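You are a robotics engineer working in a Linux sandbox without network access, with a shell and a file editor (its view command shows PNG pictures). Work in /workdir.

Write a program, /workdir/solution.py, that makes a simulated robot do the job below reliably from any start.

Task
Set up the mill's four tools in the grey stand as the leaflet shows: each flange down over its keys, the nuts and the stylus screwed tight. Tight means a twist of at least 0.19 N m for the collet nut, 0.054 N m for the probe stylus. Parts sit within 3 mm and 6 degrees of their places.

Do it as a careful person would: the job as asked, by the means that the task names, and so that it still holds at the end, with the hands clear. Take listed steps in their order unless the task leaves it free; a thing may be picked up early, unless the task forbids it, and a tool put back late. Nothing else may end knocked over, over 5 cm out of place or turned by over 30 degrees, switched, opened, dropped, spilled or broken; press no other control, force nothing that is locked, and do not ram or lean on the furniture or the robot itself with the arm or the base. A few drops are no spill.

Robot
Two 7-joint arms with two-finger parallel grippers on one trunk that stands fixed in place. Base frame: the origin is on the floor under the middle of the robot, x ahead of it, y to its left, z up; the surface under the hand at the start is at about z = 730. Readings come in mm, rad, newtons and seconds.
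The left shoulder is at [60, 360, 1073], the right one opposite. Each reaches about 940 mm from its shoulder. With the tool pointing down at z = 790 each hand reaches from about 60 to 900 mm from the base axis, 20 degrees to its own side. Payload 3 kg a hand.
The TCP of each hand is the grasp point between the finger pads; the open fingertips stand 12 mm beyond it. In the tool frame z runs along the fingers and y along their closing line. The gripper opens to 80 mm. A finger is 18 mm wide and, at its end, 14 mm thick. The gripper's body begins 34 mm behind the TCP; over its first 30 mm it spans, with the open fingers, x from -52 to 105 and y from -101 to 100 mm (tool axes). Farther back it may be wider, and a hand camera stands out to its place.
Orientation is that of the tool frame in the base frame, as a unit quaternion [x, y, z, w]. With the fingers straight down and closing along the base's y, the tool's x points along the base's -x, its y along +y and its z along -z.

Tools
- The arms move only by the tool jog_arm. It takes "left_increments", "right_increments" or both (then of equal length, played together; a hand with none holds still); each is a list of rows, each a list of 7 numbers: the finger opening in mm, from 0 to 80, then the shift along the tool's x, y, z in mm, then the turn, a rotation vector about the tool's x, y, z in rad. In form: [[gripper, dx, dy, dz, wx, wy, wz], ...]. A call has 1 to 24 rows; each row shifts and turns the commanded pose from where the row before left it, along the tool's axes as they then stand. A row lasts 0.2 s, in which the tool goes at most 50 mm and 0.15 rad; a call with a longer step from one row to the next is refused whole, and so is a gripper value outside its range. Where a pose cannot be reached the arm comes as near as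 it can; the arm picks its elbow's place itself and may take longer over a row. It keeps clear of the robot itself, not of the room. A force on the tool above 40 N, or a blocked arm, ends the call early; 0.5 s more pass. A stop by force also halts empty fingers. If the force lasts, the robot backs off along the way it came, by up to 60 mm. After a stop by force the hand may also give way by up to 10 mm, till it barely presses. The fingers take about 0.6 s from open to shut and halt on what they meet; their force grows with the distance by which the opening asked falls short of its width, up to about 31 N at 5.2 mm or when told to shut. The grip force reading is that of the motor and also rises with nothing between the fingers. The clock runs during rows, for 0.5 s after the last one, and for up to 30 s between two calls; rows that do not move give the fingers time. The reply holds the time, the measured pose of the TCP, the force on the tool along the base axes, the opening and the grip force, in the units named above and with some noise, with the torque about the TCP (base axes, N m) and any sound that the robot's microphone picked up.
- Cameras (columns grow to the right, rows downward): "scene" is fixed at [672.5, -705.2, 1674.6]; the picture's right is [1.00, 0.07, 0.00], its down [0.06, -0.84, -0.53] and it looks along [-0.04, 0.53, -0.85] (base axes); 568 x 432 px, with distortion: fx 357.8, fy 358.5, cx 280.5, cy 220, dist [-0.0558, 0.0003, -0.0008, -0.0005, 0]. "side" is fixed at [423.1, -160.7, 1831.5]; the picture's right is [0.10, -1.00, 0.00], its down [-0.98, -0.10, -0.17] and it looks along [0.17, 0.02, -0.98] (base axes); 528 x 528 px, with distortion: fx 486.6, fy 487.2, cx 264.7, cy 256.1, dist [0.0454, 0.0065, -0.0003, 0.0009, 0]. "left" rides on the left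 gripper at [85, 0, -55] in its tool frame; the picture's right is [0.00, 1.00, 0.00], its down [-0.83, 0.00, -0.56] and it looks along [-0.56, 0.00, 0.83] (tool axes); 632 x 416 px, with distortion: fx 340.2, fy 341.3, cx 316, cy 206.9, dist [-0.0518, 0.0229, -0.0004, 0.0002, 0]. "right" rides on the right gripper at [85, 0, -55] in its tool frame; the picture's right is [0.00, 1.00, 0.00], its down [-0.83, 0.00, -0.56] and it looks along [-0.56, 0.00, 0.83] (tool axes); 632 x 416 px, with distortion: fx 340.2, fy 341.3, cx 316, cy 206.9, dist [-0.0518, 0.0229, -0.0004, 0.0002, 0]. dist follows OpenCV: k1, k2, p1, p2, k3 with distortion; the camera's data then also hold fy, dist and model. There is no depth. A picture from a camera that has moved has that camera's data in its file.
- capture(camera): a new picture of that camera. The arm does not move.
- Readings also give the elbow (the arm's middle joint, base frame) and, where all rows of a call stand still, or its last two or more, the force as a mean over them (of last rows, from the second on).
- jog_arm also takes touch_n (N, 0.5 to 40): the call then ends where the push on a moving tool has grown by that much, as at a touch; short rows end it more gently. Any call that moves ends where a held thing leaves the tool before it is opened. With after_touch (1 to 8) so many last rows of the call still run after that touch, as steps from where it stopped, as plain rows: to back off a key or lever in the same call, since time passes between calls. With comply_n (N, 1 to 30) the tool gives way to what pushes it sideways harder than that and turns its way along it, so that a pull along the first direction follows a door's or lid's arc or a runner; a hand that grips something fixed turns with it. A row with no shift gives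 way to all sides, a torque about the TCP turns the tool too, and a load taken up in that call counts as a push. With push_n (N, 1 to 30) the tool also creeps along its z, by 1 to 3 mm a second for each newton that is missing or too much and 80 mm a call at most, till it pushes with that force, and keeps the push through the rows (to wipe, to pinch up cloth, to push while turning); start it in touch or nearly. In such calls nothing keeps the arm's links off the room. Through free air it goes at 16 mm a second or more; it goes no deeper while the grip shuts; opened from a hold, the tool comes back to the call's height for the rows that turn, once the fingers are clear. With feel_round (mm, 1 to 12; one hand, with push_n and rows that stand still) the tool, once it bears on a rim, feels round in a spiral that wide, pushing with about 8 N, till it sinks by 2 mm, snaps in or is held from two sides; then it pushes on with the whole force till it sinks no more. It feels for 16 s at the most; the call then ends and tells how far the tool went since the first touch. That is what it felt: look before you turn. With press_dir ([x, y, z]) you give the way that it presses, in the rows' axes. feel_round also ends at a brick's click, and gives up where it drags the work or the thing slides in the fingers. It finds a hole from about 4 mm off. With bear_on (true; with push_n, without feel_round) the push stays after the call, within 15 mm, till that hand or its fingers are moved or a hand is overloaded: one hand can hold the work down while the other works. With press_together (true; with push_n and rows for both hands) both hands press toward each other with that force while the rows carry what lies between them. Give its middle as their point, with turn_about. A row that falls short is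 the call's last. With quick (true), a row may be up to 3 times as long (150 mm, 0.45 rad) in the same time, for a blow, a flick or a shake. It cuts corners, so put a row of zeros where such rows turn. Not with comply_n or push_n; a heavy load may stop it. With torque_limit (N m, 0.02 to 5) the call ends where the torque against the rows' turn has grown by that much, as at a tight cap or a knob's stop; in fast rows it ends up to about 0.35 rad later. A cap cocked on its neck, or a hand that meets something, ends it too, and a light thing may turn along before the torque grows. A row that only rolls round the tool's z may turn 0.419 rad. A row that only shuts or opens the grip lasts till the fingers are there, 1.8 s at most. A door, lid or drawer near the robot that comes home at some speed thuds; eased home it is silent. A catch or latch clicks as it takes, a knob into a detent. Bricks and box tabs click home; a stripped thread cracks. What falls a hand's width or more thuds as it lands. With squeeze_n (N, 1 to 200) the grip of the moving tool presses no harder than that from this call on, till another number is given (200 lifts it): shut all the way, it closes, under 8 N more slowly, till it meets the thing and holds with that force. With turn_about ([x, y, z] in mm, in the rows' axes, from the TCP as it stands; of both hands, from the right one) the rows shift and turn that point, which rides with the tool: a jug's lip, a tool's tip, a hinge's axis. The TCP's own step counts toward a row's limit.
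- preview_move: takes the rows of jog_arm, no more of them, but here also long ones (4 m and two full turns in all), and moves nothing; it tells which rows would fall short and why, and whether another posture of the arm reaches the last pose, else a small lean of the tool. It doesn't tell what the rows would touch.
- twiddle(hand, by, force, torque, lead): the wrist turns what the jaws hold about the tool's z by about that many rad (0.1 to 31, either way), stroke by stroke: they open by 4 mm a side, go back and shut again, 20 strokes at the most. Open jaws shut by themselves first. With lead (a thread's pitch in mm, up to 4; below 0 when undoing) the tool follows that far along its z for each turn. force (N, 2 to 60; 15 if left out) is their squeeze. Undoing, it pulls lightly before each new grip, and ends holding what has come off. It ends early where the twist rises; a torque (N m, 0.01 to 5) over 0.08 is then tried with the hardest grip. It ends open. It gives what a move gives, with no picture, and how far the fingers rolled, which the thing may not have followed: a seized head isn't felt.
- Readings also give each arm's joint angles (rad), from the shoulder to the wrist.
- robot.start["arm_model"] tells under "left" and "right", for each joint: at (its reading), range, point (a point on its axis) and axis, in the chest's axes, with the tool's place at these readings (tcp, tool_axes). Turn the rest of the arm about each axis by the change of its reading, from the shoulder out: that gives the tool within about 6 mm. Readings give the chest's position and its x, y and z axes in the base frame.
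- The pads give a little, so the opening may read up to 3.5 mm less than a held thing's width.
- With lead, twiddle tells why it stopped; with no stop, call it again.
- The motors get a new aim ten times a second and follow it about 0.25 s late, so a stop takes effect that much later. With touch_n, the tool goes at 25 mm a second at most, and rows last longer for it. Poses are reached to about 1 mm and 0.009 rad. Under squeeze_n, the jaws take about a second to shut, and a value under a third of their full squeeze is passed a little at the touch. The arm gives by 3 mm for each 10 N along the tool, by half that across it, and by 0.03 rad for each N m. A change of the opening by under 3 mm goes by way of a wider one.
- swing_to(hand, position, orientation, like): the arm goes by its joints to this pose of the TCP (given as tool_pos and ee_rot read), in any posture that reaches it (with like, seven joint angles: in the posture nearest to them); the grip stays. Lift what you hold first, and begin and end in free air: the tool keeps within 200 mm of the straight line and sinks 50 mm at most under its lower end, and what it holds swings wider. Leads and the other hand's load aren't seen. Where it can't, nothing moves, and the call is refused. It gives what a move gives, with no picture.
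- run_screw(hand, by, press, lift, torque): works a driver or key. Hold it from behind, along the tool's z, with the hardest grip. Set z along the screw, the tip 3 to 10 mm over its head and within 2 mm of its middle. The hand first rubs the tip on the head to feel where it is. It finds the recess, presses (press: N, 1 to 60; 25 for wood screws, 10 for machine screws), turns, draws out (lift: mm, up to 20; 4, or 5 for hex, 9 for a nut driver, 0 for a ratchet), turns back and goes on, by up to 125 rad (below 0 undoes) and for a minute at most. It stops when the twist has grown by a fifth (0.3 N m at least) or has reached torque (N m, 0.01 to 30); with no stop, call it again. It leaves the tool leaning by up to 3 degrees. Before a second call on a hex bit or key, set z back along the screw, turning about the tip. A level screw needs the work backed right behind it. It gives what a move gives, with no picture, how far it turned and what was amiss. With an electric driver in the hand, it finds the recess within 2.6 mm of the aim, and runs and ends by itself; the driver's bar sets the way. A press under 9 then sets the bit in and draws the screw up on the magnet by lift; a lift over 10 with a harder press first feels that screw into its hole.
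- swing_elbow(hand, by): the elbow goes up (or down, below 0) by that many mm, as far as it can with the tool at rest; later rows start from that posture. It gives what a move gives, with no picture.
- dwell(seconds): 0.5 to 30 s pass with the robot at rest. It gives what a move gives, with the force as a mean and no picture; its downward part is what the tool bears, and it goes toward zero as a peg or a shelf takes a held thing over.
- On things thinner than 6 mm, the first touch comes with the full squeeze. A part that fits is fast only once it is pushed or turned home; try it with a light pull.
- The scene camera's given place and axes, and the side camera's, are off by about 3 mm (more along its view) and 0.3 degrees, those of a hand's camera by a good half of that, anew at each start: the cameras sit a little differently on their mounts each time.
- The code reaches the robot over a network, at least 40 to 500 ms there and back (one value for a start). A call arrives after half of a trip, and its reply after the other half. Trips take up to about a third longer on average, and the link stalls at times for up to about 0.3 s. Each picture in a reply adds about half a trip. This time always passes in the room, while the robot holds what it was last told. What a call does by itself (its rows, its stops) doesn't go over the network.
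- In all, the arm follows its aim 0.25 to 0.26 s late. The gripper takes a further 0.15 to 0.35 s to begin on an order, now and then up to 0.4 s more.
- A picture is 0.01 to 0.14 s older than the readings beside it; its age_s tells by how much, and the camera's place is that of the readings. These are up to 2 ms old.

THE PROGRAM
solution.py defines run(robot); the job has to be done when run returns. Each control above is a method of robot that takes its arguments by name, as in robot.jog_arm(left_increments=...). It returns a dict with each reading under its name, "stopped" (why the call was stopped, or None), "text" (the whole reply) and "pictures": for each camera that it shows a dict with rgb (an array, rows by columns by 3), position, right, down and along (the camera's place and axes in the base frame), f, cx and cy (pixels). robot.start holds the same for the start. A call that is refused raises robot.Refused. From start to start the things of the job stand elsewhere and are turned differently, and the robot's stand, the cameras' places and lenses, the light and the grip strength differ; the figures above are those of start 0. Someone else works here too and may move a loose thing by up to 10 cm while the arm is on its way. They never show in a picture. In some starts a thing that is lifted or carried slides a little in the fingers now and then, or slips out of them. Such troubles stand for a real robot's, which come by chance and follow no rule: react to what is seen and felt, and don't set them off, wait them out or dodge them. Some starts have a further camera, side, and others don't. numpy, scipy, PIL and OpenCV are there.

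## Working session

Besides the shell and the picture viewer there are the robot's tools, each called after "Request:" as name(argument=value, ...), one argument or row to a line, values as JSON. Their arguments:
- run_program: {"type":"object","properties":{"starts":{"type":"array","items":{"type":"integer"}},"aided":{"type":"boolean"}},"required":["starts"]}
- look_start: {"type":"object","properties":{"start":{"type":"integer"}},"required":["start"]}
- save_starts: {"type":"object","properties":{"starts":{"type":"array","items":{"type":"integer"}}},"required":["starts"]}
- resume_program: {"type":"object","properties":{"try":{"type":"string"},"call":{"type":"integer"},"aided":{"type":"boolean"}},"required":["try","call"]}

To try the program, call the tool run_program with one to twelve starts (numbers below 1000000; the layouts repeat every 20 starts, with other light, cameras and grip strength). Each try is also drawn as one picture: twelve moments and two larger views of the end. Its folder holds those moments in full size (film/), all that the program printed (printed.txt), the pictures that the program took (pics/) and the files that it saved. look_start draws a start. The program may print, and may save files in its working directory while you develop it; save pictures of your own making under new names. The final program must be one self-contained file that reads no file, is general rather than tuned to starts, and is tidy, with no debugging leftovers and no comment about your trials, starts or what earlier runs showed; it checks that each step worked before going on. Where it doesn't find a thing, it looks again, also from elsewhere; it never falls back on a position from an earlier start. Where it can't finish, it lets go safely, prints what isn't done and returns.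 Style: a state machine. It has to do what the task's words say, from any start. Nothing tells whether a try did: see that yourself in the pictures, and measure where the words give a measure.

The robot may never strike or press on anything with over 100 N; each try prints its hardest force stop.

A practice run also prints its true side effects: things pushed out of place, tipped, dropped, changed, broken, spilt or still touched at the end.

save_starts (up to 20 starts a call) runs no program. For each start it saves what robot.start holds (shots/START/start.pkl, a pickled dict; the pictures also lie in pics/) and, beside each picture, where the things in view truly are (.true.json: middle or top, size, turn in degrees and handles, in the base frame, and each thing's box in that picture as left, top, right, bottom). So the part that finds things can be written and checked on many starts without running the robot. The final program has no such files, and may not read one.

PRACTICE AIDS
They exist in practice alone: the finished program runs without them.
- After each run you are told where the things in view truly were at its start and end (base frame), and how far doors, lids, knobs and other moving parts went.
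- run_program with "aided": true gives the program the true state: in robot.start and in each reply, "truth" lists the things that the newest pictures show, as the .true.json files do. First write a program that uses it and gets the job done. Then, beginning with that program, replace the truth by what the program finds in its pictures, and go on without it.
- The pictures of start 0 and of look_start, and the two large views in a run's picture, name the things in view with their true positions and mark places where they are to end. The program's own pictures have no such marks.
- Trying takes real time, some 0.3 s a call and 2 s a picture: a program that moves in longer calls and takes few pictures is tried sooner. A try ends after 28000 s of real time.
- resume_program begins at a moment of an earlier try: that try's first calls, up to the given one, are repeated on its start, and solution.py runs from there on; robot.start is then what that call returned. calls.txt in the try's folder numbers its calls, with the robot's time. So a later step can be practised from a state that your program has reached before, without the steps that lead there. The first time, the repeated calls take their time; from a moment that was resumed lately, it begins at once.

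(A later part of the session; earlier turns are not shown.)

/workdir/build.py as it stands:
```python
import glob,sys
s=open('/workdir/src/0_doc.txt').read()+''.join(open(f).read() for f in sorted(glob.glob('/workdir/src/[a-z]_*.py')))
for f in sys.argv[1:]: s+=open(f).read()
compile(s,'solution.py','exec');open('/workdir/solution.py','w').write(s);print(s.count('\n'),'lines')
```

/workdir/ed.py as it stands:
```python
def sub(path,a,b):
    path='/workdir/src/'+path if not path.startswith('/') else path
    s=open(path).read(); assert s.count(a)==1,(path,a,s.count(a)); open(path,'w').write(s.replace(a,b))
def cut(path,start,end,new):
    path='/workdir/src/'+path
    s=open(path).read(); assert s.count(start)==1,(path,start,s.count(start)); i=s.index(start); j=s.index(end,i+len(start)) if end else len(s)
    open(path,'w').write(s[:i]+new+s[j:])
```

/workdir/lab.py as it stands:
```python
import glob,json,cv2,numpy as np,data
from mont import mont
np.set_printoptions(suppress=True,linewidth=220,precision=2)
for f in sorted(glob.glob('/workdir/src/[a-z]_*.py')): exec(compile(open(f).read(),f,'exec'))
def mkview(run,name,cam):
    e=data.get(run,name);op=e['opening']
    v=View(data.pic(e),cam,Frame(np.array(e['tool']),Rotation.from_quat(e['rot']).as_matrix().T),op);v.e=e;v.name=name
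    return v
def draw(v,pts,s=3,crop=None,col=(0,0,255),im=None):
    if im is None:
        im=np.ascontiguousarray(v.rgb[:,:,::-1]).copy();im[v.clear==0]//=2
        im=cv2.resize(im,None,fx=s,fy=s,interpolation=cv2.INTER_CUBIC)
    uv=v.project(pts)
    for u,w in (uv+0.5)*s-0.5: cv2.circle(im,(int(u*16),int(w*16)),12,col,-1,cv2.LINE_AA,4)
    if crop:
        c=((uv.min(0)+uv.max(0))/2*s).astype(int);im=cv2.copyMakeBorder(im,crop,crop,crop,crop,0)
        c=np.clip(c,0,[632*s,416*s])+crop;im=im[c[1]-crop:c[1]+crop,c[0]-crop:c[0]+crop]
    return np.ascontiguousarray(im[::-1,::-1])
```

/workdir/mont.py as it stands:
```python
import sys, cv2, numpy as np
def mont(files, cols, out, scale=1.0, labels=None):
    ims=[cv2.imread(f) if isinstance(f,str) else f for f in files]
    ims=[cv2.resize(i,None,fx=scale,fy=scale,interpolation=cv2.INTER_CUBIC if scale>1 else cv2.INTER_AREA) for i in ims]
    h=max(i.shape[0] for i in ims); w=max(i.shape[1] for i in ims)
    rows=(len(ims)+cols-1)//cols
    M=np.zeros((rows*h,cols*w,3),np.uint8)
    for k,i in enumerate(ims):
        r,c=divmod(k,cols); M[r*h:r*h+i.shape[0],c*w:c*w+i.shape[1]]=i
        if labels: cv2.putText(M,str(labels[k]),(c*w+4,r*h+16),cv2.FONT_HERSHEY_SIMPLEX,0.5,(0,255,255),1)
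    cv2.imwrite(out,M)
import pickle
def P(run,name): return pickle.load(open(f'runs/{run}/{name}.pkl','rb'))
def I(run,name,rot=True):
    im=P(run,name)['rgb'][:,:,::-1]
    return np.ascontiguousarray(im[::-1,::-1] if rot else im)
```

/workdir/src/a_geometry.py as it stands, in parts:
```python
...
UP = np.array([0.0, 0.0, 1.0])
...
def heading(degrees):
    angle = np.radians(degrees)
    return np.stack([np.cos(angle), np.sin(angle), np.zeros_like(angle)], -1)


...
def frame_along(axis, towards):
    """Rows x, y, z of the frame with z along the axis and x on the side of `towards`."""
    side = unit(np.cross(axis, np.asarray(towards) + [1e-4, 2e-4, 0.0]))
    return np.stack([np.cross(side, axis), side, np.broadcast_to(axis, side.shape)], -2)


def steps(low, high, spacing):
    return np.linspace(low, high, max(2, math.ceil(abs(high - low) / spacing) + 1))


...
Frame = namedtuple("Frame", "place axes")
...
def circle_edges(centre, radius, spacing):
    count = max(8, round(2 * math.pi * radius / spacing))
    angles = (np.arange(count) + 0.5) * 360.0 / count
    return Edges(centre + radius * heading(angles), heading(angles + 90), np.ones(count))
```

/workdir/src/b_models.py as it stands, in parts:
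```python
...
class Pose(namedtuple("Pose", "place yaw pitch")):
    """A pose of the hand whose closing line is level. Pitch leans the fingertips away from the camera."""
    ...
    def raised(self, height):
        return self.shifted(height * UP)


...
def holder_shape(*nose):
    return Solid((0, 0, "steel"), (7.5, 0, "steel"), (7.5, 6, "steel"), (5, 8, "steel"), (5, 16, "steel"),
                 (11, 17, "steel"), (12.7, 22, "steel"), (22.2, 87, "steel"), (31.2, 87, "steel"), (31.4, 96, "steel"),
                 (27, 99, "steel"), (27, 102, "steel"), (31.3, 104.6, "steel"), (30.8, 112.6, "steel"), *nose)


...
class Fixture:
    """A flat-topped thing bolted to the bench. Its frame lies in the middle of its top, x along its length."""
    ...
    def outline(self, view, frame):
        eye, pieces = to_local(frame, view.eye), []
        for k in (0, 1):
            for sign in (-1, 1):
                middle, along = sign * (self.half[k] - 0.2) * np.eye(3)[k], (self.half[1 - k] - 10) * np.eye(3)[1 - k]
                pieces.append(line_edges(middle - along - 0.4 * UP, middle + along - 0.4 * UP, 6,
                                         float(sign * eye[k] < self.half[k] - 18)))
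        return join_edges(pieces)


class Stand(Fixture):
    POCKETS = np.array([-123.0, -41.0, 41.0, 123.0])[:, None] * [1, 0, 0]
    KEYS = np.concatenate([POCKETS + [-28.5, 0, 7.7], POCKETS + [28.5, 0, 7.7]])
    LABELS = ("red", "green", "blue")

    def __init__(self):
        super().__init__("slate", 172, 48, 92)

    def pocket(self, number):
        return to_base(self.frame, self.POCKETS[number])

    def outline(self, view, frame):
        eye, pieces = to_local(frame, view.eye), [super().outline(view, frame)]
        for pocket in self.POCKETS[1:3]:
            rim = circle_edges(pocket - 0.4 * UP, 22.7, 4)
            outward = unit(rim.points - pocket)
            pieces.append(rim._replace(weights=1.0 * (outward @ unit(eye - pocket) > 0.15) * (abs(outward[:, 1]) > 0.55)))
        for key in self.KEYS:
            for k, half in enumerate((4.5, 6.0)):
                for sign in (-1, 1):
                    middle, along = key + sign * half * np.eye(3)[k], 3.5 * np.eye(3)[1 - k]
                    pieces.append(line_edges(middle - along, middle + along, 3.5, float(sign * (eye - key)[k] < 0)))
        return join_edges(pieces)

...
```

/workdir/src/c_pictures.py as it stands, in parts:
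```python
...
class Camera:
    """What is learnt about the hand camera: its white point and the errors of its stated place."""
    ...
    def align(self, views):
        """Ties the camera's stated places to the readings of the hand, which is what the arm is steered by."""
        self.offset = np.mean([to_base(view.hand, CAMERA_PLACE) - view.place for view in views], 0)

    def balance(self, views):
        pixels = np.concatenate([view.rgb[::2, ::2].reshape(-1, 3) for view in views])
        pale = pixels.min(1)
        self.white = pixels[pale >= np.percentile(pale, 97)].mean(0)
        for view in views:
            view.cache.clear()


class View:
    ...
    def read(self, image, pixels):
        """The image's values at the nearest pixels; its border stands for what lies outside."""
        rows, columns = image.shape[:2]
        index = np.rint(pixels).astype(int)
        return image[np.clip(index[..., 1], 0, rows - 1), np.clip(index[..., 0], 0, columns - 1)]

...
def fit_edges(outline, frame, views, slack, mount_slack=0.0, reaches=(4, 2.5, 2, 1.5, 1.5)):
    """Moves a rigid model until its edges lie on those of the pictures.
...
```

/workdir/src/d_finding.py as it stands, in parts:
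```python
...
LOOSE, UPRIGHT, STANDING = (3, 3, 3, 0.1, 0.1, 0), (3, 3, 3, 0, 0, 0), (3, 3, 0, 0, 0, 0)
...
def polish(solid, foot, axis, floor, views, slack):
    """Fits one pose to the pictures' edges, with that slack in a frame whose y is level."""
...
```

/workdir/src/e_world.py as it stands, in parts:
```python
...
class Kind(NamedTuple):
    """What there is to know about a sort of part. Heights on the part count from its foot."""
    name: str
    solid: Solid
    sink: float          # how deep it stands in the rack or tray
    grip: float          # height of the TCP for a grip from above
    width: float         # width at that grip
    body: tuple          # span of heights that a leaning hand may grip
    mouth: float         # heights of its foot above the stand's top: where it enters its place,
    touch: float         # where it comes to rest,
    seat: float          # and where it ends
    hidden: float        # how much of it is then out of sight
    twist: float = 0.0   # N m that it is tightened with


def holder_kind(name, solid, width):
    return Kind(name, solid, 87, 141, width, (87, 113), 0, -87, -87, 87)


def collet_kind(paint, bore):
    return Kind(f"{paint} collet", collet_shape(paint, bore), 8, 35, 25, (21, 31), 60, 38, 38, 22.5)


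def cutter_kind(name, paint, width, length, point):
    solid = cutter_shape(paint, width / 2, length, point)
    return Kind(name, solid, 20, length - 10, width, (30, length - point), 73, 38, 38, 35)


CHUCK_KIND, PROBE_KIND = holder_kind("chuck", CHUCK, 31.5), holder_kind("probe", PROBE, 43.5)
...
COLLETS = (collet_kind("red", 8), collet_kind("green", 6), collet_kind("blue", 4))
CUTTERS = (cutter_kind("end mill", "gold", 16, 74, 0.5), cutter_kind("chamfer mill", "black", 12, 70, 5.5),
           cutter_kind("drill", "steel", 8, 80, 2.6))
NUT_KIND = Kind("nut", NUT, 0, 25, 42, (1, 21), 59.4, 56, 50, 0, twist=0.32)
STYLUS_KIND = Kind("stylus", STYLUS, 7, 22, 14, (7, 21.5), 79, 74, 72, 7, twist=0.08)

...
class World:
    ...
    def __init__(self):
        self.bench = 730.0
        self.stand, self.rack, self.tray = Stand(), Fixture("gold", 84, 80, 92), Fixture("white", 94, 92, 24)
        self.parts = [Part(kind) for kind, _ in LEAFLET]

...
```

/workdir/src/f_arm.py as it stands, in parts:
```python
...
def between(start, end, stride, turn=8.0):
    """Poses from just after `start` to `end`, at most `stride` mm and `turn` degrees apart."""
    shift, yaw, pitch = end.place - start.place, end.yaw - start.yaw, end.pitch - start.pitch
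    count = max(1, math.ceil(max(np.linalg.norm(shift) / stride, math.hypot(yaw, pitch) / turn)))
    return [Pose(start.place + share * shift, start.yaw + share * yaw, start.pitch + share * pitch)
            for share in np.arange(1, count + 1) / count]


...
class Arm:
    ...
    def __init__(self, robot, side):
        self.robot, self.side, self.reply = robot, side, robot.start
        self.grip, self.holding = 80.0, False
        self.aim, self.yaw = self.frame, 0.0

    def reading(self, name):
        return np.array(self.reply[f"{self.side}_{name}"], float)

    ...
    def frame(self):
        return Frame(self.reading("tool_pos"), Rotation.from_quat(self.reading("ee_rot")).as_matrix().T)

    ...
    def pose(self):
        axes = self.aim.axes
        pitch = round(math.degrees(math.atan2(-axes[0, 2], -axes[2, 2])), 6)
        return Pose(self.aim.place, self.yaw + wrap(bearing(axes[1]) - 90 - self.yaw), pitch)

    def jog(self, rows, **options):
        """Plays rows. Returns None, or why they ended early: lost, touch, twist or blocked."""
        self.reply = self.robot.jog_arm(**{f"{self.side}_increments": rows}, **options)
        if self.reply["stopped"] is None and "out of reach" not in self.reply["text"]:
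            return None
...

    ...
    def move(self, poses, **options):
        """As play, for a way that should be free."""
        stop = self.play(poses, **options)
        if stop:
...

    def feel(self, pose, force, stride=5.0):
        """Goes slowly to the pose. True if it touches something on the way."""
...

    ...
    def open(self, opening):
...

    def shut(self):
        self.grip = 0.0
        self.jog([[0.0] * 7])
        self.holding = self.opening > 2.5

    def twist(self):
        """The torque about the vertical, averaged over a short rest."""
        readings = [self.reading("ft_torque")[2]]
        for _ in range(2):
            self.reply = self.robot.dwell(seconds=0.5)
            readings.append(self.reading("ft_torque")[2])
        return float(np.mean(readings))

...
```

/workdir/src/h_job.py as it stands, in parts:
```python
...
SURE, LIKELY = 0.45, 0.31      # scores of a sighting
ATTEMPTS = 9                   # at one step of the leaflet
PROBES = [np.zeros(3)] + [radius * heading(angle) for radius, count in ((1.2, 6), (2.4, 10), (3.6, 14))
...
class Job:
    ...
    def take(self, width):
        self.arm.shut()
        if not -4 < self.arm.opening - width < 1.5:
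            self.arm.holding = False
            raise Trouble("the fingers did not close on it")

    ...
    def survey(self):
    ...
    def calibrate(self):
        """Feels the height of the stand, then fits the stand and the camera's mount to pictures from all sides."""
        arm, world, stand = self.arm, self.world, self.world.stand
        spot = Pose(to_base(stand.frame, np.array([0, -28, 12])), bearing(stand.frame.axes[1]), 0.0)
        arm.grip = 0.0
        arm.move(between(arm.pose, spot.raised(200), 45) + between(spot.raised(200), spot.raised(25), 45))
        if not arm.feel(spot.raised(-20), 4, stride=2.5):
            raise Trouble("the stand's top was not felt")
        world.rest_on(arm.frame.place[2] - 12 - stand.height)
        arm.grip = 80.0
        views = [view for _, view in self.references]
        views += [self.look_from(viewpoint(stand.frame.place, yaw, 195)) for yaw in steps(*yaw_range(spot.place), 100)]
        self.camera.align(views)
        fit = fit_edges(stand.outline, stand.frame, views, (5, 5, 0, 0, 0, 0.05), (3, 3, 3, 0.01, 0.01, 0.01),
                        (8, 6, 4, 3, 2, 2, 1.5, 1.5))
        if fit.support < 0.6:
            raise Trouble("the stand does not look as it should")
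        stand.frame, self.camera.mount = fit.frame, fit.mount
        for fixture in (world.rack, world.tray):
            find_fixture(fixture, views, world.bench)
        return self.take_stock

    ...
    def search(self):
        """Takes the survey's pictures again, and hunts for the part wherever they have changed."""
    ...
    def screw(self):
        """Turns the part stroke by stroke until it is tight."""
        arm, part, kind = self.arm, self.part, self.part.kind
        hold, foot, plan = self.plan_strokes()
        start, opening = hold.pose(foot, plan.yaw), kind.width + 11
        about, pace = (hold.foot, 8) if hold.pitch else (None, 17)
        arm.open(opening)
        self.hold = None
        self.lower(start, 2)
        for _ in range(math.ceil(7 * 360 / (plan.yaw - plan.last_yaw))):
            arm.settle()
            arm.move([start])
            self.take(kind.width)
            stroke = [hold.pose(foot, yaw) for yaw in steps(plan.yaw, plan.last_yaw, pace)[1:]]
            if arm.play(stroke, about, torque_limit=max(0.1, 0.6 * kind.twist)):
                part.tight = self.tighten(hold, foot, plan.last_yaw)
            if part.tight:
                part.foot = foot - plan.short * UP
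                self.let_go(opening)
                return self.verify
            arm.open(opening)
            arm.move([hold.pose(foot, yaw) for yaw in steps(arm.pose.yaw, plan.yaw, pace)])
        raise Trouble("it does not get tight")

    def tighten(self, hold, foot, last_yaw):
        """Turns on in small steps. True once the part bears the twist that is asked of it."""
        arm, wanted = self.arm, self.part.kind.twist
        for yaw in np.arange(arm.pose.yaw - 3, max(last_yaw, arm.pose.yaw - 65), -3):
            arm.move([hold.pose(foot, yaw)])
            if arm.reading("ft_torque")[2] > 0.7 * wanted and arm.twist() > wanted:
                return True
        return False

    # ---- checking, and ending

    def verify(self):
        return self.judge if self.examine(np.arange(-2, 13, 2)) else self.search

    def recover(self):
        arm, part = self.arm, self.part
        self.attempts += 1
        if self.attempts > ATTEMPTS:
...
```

```bash
cd /workdir && grep -A3 -E "STATE verify \('(nut|stylus)" runs/014_start7/log.txt >/dev/null; awk '/STATE verify \(.(nut|stylus)/{f=1} f&&/SEEN/{print;f=0}' runs/014_start7/log.txt | cut -c1-200;  grep -B1 -A9 'torque grew' runs/014_start4/log.txt | cut -c1-125 | sed -n 12,36p
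```

```text
  SEEN True centre [670.2 -66.8 886. ] foot z 873.8 tilt 0.0 bearing 0 slot None TRUE [670.0, -67.0, 885.0] yaw 85.0 tilt 0 z [872.0, 897.0]
  SEEN True centre [ 669.9 -149.2  886.9] foot z 874.6 tilt 0.0 bearing 0 slot None TRUE [670.0, -149.0, 885.0] yaw 50.0 tilt 0 z [872.0, 897.0]
  SEEN True centre [ 670.3 -230.8  886.5] foot z 874.3 tilt 0.0 bearing 0 slot None TRUE [670.0, -231.0, 884.0] yaw -120.0 tilt 0 z [872.0, 897.0]
  SEEN True centre [ 670.  -313.5  920.8] foot z 896.4 tilt 0.0 bearing 0 slot None TRUE [670.0, -313.0, 919.0] yaw 86.0 tilt 0 z [894.0, 943.0]
--
    715.5 #414 1  [ 669.7 -149.6  899.2] yaw -201 p -0 F [-0.2, -0.2, 2.1] Tz 0.01 op 41.9 j7 -2.595 
    717.4 #415 8 {'torque_limit': 0.192} [ 670.1 -149.1  899.2] yaw 70 p 0 F [0.2, 0.0, -0.2] Tz 0.0 op 40.8 j7 -1.164 ['stop
    718.2 #416 1  [ 669.9 -149.7  899.3] yaw 67 p -0 F [-0.6, 0.4, 0.4] Tz -0.03 op 40.7 j7 -1.114 
    719.1 #417 1  [ 669.8 -150.   899.3] yaw 64 p -0 F [0.2, -0.8, 0.0] Tz 0.05 op 40.5 j7 -1.07 
    719.9 #418 1  [ 669.8 -150.   899.3] yaw 61 p -0 F [-0.3, 1.0, -0.8] Tz 0.15 op 40.5 j7 -1.028 
    720.7 #419 1  [ 669.8 -150.   899.3] yaw 59 p -0 F [-0.2, -0.6, -0.2] Tz 0.15 op 40.5 j7 -0.986 
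    721.5 #420 1  [ 669.8 -150.   899.2] yaw 55 p -0 F [-0.1, -0.1, 0.1] Tz 0.18 op 40.5 j7 -0.934 
    722.4 #421 1  [ 669.8 -150.   899.2] yaw 53 p -0 F [0.9, 0.4, -0.7] Tz 0.25 op 40.5 j7 -0.892 
    723.5 #422 0 {'seconds': 0.5} [ 669.8 -150.   899.2] yaw 53 p -0 F [-0.3, 0.0, 0.2] Tz 0.22 op 40.5 j7 -0.892 
    724.6 #423 0 {'seconds': 0.5} [ 669.8 -150.   899.2] yaw 53 p -0 F [0.1, -0.6, 0.1] Tz 0.21 op 40.5 j7 -0.892 
    725.5 #424 1  [ 669.8 -150.   899.2] yaw 50 p -0 F [1.0, -0.7, 0.6] Tz 0.3 op 40.5 j7 -0.841 
--
    968.4 #553 1  [ 674.4 -230.3  897.9] yaw 8 p -35 F [-0.7, 0.1, -0.2] Tz -0.01 op 40.9 j7 -0.164 
    969.4 #554 10 {'torque_limit': 0.192} [ 674.9 -231.   897.6] yaw 6 p -35 F [0.6, -2.5, -0.2] Tz -0.16 op 40.2 j7 -0.141 [
    970.2 #555 1  [ 674.9 -230.5  897.6] yaw 4 p -35 F [1.3, -3.3, 0.1] Tz 0.32 op 40.2 j7 -0.112 
    971.3 #556 0 {'seconds': 0.5} [ 674.9 -230.6  897.6] yaw 4 p -35 F [1.7, -2.7, -0.9] Tz 0.32 op 40.2 j7 -0.112 
    972.4 #557 0 {'seconds': 0.5} [ 674.9 -230.6  897.6] yaw 4 p -35 F [1.0, -2.6, -0.2] Tz 0.28 op 40.2 j7 -0.112 
    973.2 #558 1  [ 675.  -230.8  897.6] yaw 2 p -35 F [1.8, -3.8, -0.7] Tz 0.32 op 40.2 j7 -0.075 
    974.4 #559 0 {'seconds': 0.5} [ 675.  -230.8  897.6] yaw 2 p -35 F [1.4, -3.0, 0.4] Tz 0.32 op 40.2 j7 -0.075 
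    975.5 #560 0 {'seconds': 0.5} [ 675.  -230.8  897.6] yaw 2 p -35 F [1.5, -4.1, -1.0] Tz 0.31 op 40.2 j7 -0.073 
    976.3 #561 1  [ 675.  -231.   897.6] yaw -1 p -35 F [1.6, -3.7, -0.4] Tz 0.39 op 40.2 j7 -0.031 
    977.4 #562 0 {'seconds': 0.5} [ 675.  -231.1  897.6] yaw -2 p -35 F [2.2, -3.7, 0.7] Tz 0.38 op 40.2 j7 -0.03 
    978.5 #563 0 {'seconds': 0.5} [ 675.  -231.1  897.6] yaw -2 p -35 F [1.7, -3.1, -0.2] Tz 0.33 op 40.2 j7 -0.03 
--
```

```bash
cd /workdir && cat > exp/m1.py <<'E'
def _MAIN(J):
    arm=J.arm
    J.survey()
    for name,xy,top,ops in (('bench',(560,-250),730,(0,20,80)),('tray',(637,-480),754,(0,)),('stand',(642,-190),822,(0,)),('rack',(600,132),822,())):
        for op in ops:
            arm.grip=float(op)
            spot=Pose(np.r_[xy,top+12.0],0.0 if name!='tray' else 90.0,0.0)
            if name=='tray': spot=Pose(np.r_[525,-483,top+12.0],0.0,0.0)
            arm.move(between(arm.pose,arm.pose._replace(place=np.r_[arm.pose.place[:2],1000]),45)+between(arm.pose._replace(place=np.r_[arm.pose.place[:2],1000]),spot._replace(place=np.r_[spot.place[:2],1000]),45))
            arm.move(between(arm.pose,spot.raised(20),45))
            for k in range(2):
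                t=arm.feel(spot.raised(-8),4+4*k,stride=2.5)
                print(name,op,t,arm.frame.place,'tip',round(arm.frame.place[2]-top,2),arm.reading('force'))
                arm.move(between(arm.pose,arm.pose.raised(6),10))
    arm.move(between(arm.pose,arm.pose.raised(150),45))
    for rows in ([[80.0]+[0.0]*6],[[40.0]+[0.0]*6,[30.0]+[0.0]*6,[0.0]*7],[[80.0]+[0.0]*6],[[g,0,0,0.01,0,0,0] for g in (60.,50.,40.,30.,20.)]):
        c=J.robot.clock;arm.jog(rows);print(len(rows),'rows',J.robot.clock-c,arm.opening)
E
python build.py debug.py exp/m1.py
```

```text
1743 lines
```

Request:
run_program(
  starts=[0],
  aided=true,
)

```text
start 0: the program ran to its end; ended at 69 s after 42 calls; force stops 0; side effects: none; picture: runs/015_start0/film.png
truly, at the start (base frame, mm): collet chuck middle [559.0, 173.0, 808.0], turned -65.0 degrees; large collet middle [547.0, -512.0, 763.0], turned -90.0 degrees; end mill middle [667.0, -446.0, 771.0], turned -90.0 degrees; collet chuck middle [559.0, 91.0, 808.0], turned -125.0 degrees; medium collet middle [547.0, -570.0, 763.0], turned -90.0 degrees; chamfer mill middle [667.0, -490.0, 769.0], turned -90.0 degrees; collet chuck middle [641.0, 91.0, 808.0], turned -30.0 degrees; small collet middle [547.0, -454.0, 763.0], turned -90.0 degrees; twist drill middle [667.0, -534.0, 774.0], turned -90.0 degrees; touch probe middle [641.0, 173.0, 818.0], turned -75.0 degrees; collet nut middle [602.0, -449.0, 766.0], turned -93.0 degrees; collet nut middle [596.0, -516.0, 766.0], turned -90.0 degrees; collet nut middle [607.0, -576.0, 766.0], turned -90.0 degrees; probe stylus middle [667.0, -578.0, 771.0], turned -90.0 degrees; toe strap middle [581.0, 433.0, 737.0], turned 3.0 degrees; setting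 block middle [730.0, 418.0, 748.0], turned 0.0 degrees
truly, at the end (base frame, mm): collet chuck middle [559.0, 173.0, 808.0], turned -65.0 degrees; large collet middle [547.0, -512.0, 763.0], turned -90.0 degrees; end mill middle [667.0, -446.0, 771.0], turned -90.0 degrees; collet chuck middle [559.0, 91.0, 808.0], turned -125.0 degrees; medium collet middle [547.0, -570.0, 763.0], turned -90.0 degrees; chamfer mill middle [667.0, -490.0, 769.0], turned -90.0 degrees; collet chuck middle [641.0, 91.0, 808.0], turned -30.0 degrees; small collet middle [547.0, -454.0, 763.0], turned -90.0 degrees; twist drill middle [667.0, -534.0, 774.0], turned -90.0 degrees; touch probe middle [641.0, 173.0, 818.0], turned -75.0 degrees; collet nut middle [602.0, -449.0, 766.0], turned -93.0 degrees; collet nut middle [596.0, -516.0, 766.0], turned -90.0 degrees; collet nut middle [607.0, -576.0, 766.0], turned -90.0 degrees; probe stylus middle [667.0, -578.0, 771.0], turned -90.0 degrees; leaflet middle [950.0, -120.0, 863.0], turned -80.0 degrees; toe strap middle [581.0, 505.0, 737.0], turned -2.0 degrees
bench 0 True [ 559.4 -249.6  742.4] tip 12.4 [ 0.  -0.1  0.5]
bench 0 True [ 559.9 -249.3  742.4] tip 12.4 [0.3 0.4 0.2]
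bench 20 True [ 560.2 -249.6  742.3] tip 12.3 [-1.  -0.1  0.7]
bench 20 True [ 560.2 -249.3  742.5] tip 12.5 [0.2 0.3 0.6]
bench 80 True [ 560.3 -249.2  742.2] tip 12.2 [ 0.6  0.  -0.2]
bench 80 True [ 560.2 -249.5  742.3] tip 12.3 [ 0.2  0.4 -0.1]
tray 0 True [ 525.6 -481.6  766.6] tip 12.6 [ 0.6 -0.5 -0.1]
tray 0 True [ 525.4 -482.4  766.4] tip 12.4 [-0.7  1.   0.2]
stand 0 True [ 641.9 -189.4  836.5] tip 14.5 [ 0.5 -0.6 -0.9]
stand 0 True [ 642.1 -189.2  836.2] tip 14.2 [-0.5  0.9  0.1]
1 rows 1.2999999999999972 79.7
3 rows 2.0 0.0
1 rows 1.4000000000000057 79.4
5 rows 1.9000000000000057 19.2
clock 69.4 calls 42 pictures 3
```

```bash
cd /workdir && python - <<'E'
from lab import *
cam=Camera();V=[mkview('014_start4',str(i),cam) for i in range(7)];cam.balance(V[:3]);cam.align(V)
ims=[np.ascontiguousarray(cv2.resize(V[i].rgb[::-1,::-1,::-1],None,fx=1.5,fy=1.5,interpolation=cv2.INTER_CUBIC)) for i in (4,3)]
cv2.imwrite('v/a.png',np.vstack(ims))
E
```

```text
(no output)
```

View /workdir/v/a.png

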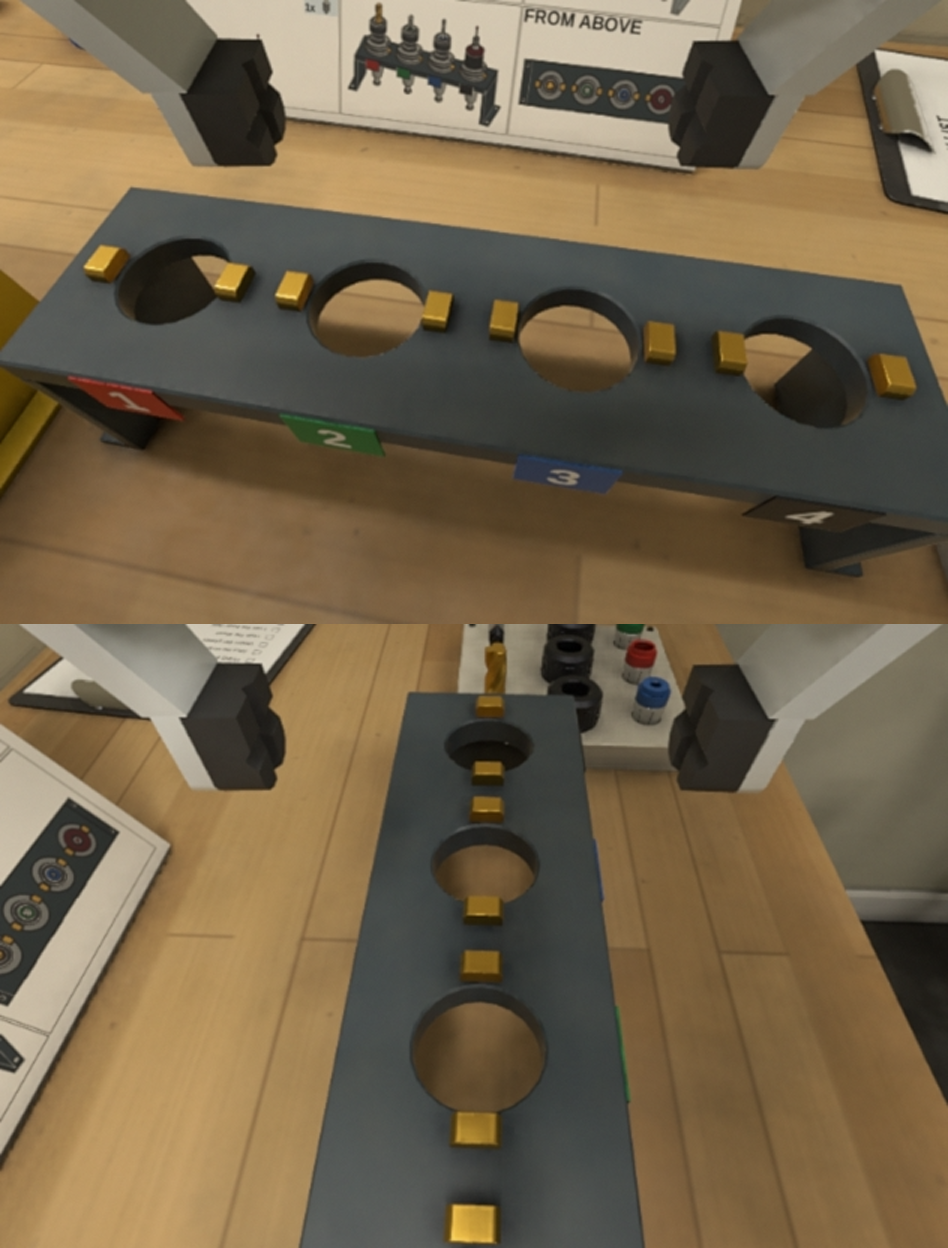

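```bash
cd /workdir && cat > t_cal.py <<'E'
from lab import *
import re
K={'chuck':CHUCK_KIND,'touch probe':PROBE_KIND,'large':COLLETS[0],'medium':COLLETS[1],'small':COLLETS[2],'end mill':CUTTERS[0],'chamfer':CUTTERS[1],'nut':NUT_KIND}
for run in ('014_start4','014_start7'):
    L=open(f'runs/{run}/log.txt').read().split('\n')
    jobs=[];pics=[]
    for l in L:
        m=re.search(r'picture (\d+)',l)
        if m: pics.append(m[1])
        if 'SEEN True' in l: jobs.append((pics[-2:],eval(re.search(r'TRUE (\[.*?\])',l)[1]),eval(re.search(r' z (\[.*?\])$',l)[1])))
    cam=Camera();V=[mkview(run,str(i),cam) for i in range(7)];cam.balance(V[:3]);cam.align(V)
    J=[([mkview(run,p,cam) for p in ps],c,z) for ps,c,z in jobs]
    for top,key in ((822,7.7),(823,7.7),(824,7.7),(824,6),(824,7)):
        cam.mount=np.zeros(6);S=Stand();Stand.KEYS[:,2]=key
        fr=Frame(np.array([670,-189.8,float(top)]),frame_along(UP,heading(-90)))
        fit=fit_edges(S.outline,fr,V,(5,5,0,0,0,0.05),(3,3,3,0.01,0.01,0.01),(8,6,4,3,2,2,1.5,1.5));cam.mount=fit.mount
        E={}
        for vs,c,z in J:
            t=min(vs[0].e['truth'],key=lambda t:np.linalg.norm(np.array(t['centre'])-c)+abs(t['foot_top_z'][0]-z[0]))
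            k=[k for n,k in K.items() if n in t['name'] and not(n=='chuck' and 'nut' in t['name'])]
            if not k: continue
            k=k[0];placed=c[2]>850
            s=polish(k.solid,np.r_[c[:2],z[0]],UP,(k.hidden if placed else k.sink)-1,vs,UPRIGHT)
            E.setdefault(k.name.split()[-1]+('*' if placed else ''),[]).append(s.foot[2]-z[0])
        print(run,top,key,'sup %.3f'%fit.support,fit.frame.place[:2],fit.mount*[1,1,1,1e3,1e3,1e3],{n:round(float(np.mean(e)),1) for n,e in E.items()})
E
python t_cal.py
```

```text
014_start4 822 7.7 sup 0.910 [ 669.89 -190.08] [ 0.31 -1.97  2.72  1.99 -1.29  1.93] {'chuck': -1.1, 'probe': -0.4, 'collet': -1.0, 'collet*': -1.1, 'mill': -1.3, 'mill*': -1.6, 'nut': -0.8, 'nut*': -0.8}
014_start4 823 7.7 sup 0.923 [ 669.88 -190.05] [ 0.3  -1.15  1.81  0.66 -1.31  1.91] {'chuck': -0.0, 'probe': 0.8, 'collet': 0.1, 'collet*': -0.1, 'mill': -0.2, 'mill*': -0.6, 'nut': 0.3, 'nut*': 0.3}
014_start4 824 7.7 sup 0.923 [ 669.9  -190.06] [ 0.35 -0.3   0.92 -0.7  -1.15  1.83] {'chuck': 1.1, 'probe': 1.9, 'collet': 1.2, 'collet*': 1.0, 'mill': 0.9, 'mill*': 0.5, 'nut': 1.4, 'nut*': 1.4}
014_start4 824 6 sup 0.860 [ 669.93 -190.01] [ 0.32 -0.54  1.22 -0.13 -1.48  1.8 ] {'chuck': 0.8, 'probe': 1.6, 'collet': 0.9, 'collet*': 0.8, 'mill': 0.6, 'mill*': 0.3, 'nut': 1.2, 'nut*': 1.1}
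014_start4 824 7 sup 0.932 [ 669.91 -190.09] [ 0.32 -0.58  1.05  0.01 -1.27  1.81] {'chuck': 0.9, 'probe': 1.6, 'collet': 0.9, 'collet*': 0.8, 'mill': 0.6, 'mill*': 0.2, 'nut': 1.1, 'nut*': 1.1}
014_start7 822 7.7 sup 0.936 [ 670.12 -189.75] [ 0.   -1.73 -0.2   2.81  0.34 -1.05] {'chuck': -0.9, 'probe': -0.2, 'collet': -0.9, 'collet*': -1.4, 'mill': -1.3, 'mill*': -1.7, 'nut': -0.5, 'nut*': -0.4}
014_start7 823 7.7 sup 0.944 [ 670.11 -189.74] [-0.02 -0.88 -1.16  1.34  0.27 -1.04] {'chuck': 0.2, 'probe': 1.0, 'collet': 0.2, 'collet*': -0.3, 'mill': -0.2, 'mill*': -0.7, 'nut': 0.6, 'nut*': 0.7}
014_start7 824 7.7 sup 0.949 [ 670.1  -189.75] [ 0.02 -0.02 -2.11 -0.14  0.38 -1.05] {'chuck': 1.3, 'probe': 2.1, 'collet': 1.2, 'collet*': 0.6, 'mill': 0.9, 'mill*': 0.3, 'nut': 1.8, 'nut*': 1.8}
014_start7 824 6 sup 0.855 [ 670.02 -189.5 ] [-0.36 -0.08 -1.89 -0.28 -1.14 -0.76] {'chuck': 1.2, 'probe': 1.9, 'collet': 1.1, 'collet*': 0.4, 'mill': 0.7, 'mill*': 0.2, 'nut': 1.6, 'nut*': 1.6}
014_start7 824 7 sup 0.937 [ 670.09 -189.74] [-0.02 -0.21 -1.86  0.31  0.19 -1.06] {'chuck': 1.1, 'probe': 1.8, 'collet': 1.0, 'collet*': 0.4, 'mill': 0.7, 'mill*': 0.1, 'nut': 1.5, 'nut*': 1.6}
```

```bash
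cd /workdir && python - <<'E'
from ed import *
sub('b_models.py','(12.7, 22, "steel"), (22.2, 87, "steel"), (31.2, 87, "steel")','(12.7, 22, "steel"), (22.2, 89, "steel"), (31.2, 89, "steel")')
sub('b_models.py','super().__init__("slate", 172, 48, 92)','super().__init__("slate", 172, 48, 94)')
sub('b_models.py','[-28.5, 0, 7.7], POCKETS + [28.5, 0, 7.7]','[-28.5, 0, 7], POCKETS + [28.5, 0, 7]')
sub('b_models.py','middle - along - 0.4 * UP, middle + along - 0.4 * UP, 6,','middle - along - UP, middle + along - UP, 6,')
sub('b_models.py','circle_edges(pocket - 0.4 * UP, 22.7, 4)','circle_edges(pocket - UP, 22.7, 4)')
sub('e_world.py','Kind(name, solid, 87, 141, width, (87, 113), 0, -87, -87, 87)','Kind(name, solid, 89, 141, width, (89, 113), 0, -89, -89, 89)')
sub('e_world.py','(21, 31), 60, 38, 38, 22.5)','(21, 31), 58, 36, 36, 22.5)')
sub('e_world.py','(30, length - point), 73, 38, 38, 35)','(30, length - point), 71, 36, 36, 35)')
sub('e_world.py','59.4, 56, 50, 0, twist=0.32)','57.4, 54, 48, 0, twist=0.19)')
sub('e_world.py','79, 74, 72, 7, twist=0.08)','77, 72, 70, 7, twist=0.054)')
sub('e_world.py','# N m that it is tightened with','# N m that it has to be tightened with')
sub('e_world.py','Fixture("gold", 84, 80, 92)','Fixture("gold", 84, 80, 94)')
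sub('h_job.py','arm.frame.place[2] - 12 - stand.height','arm.frame.place[2] - 12.4 - stand.height')
sub('h_job.py','ATTEMPTS = 9  ','ATTEMPTS = 16 ')
sub('h_job.py','torque_limit=max(0.1, 0.6 * kind.twist)','torque_limit=max(0.1, kind.twist)')
cut('h_job.py','    def tighten(self','    # ---- checking, and ending','''    def tighten(self, hold, foot, last_yaw):
        """Turns on in small steps. True once the part has twice borne a third more twist than is asked."""
        arm, wanted, borne = self.arm, 1.35 * self.part.kind.twist, 0
        for yaw in np.arange(arm.pose.yaw - 3, max(last_yaw, arm.pose.yaw - 65), -3):
            arm.move([hold.pose(foot, yaw)])
            borne += arm.reading("ft_torque")[2] > 0.7 * wanted and arm.twist() > wanted
            if borne == 2 or arm.reading("ft_torque")[2] > 2 * wanted + 0.05:
                return True
        return False

''')
sub('h_job.py','self.arm.shut()\n','self.arm.shut(width)\n')
cut('f_arm.py','    def shut(self):','    def twist(self):','''    def shut(self, width):
        """Closes gently on a thing of that width, and then with the full force."""
        self.grip = 0.0
        if self.jog([[opening] + [0.0] * 6 for opening in (width + 3.0, width - 3.0, 0.0)]):
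            self.jog([[0.0] * 7])
        self.holding = self.opening > 2.5

''')
E
sed -i 's/822\.\]/824.]/g; s/d=822+/d=824+/' mock.py; sed -i 's/((822,7.7),(823,7.7),(824,7.7),(824,6),(824,7))/((824,7),)/' t_cal.py; python t_cal.py; grep -n '112\.6\|\b87\b\|\b92\b' src/*
```

```text
014_start4 824 7 sup 0.926 [ 669.9  -190.08] [ 0.35 -0.84  1.47  0.16 -1.16  1.88] {'chuck': 0.5, 'probe': 1.1, 'collet': 0.5, 'collet*': 0.4, 'mill': 0.2, 'mill*': -0.2, 'nut': 0.7, 'nut*': 0.7}
014_start7 824 7 sup 0.945 [ 670.11 -189.73] [-0.01 -0.58 -1.51  0.86  0.26 -1.02] {'chuck': 0.7, 'probe': 1.3, 'collet': 0.6, 'collet*': -0.0, 'mill': 0.2, 'mill*': -0.4, 'nut': 1.0, 'nut*': 1.1}
src/b_models.py:119:                 (27, 99, "steel"), (27, 102, "steel"), (31.3, 104.6, "steel"), (30.8, 112.6, "steel"), *nose)
src/d_finding.py:112:    walls = join_edges([line_edges((sign * 23.5, side * 8, 112.6), (sign * 29.5, side * 8, 112.6), 1.0)
src/d_finding.py:161:        for end, span in enumerate(((0.08, 0.4), (0.6, 0.92))):
src/e_world.py:155:        self.stand, self.rack, self.tray = Stand(), Fixture("gold", 84, 80, 94), Fixture("white", 94, 92, 24)
```

```bash
cd /workdir && python mock.py | tail -3 && python build.py debug.py
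```

```text
  829 420 grasp stylus Pose(place=array([ 667., -578.,  769.]), yaw=np.float64(20.0), pitch=0.0) 31 Landing(yaw=np.float64(192.42447332501663), last_yaw=np.float64(-99.57552667498337), short=np.float64(0.0)) 0.2s  
  924 462 screw stylus Pose(place=array([ 667., -578.,  769.]), yaw=np.float64(20.0), pitch=0.0) 31 Landing(yaw=np.float64(192.42447332501663), last_yaw=np.float64(-99.57552667498337), short=np.float64(0.0)) 0.3s 0.0 (array([ 670.01, -312.8 ,  894.  ]), Landing(yaw=np.float64(192.42447332501663), last_yaw=np.float64(-99.57552667498337), short=np.float64(0.0)))
930.0000000000533 466 22.647740602493286
1729 lines
```

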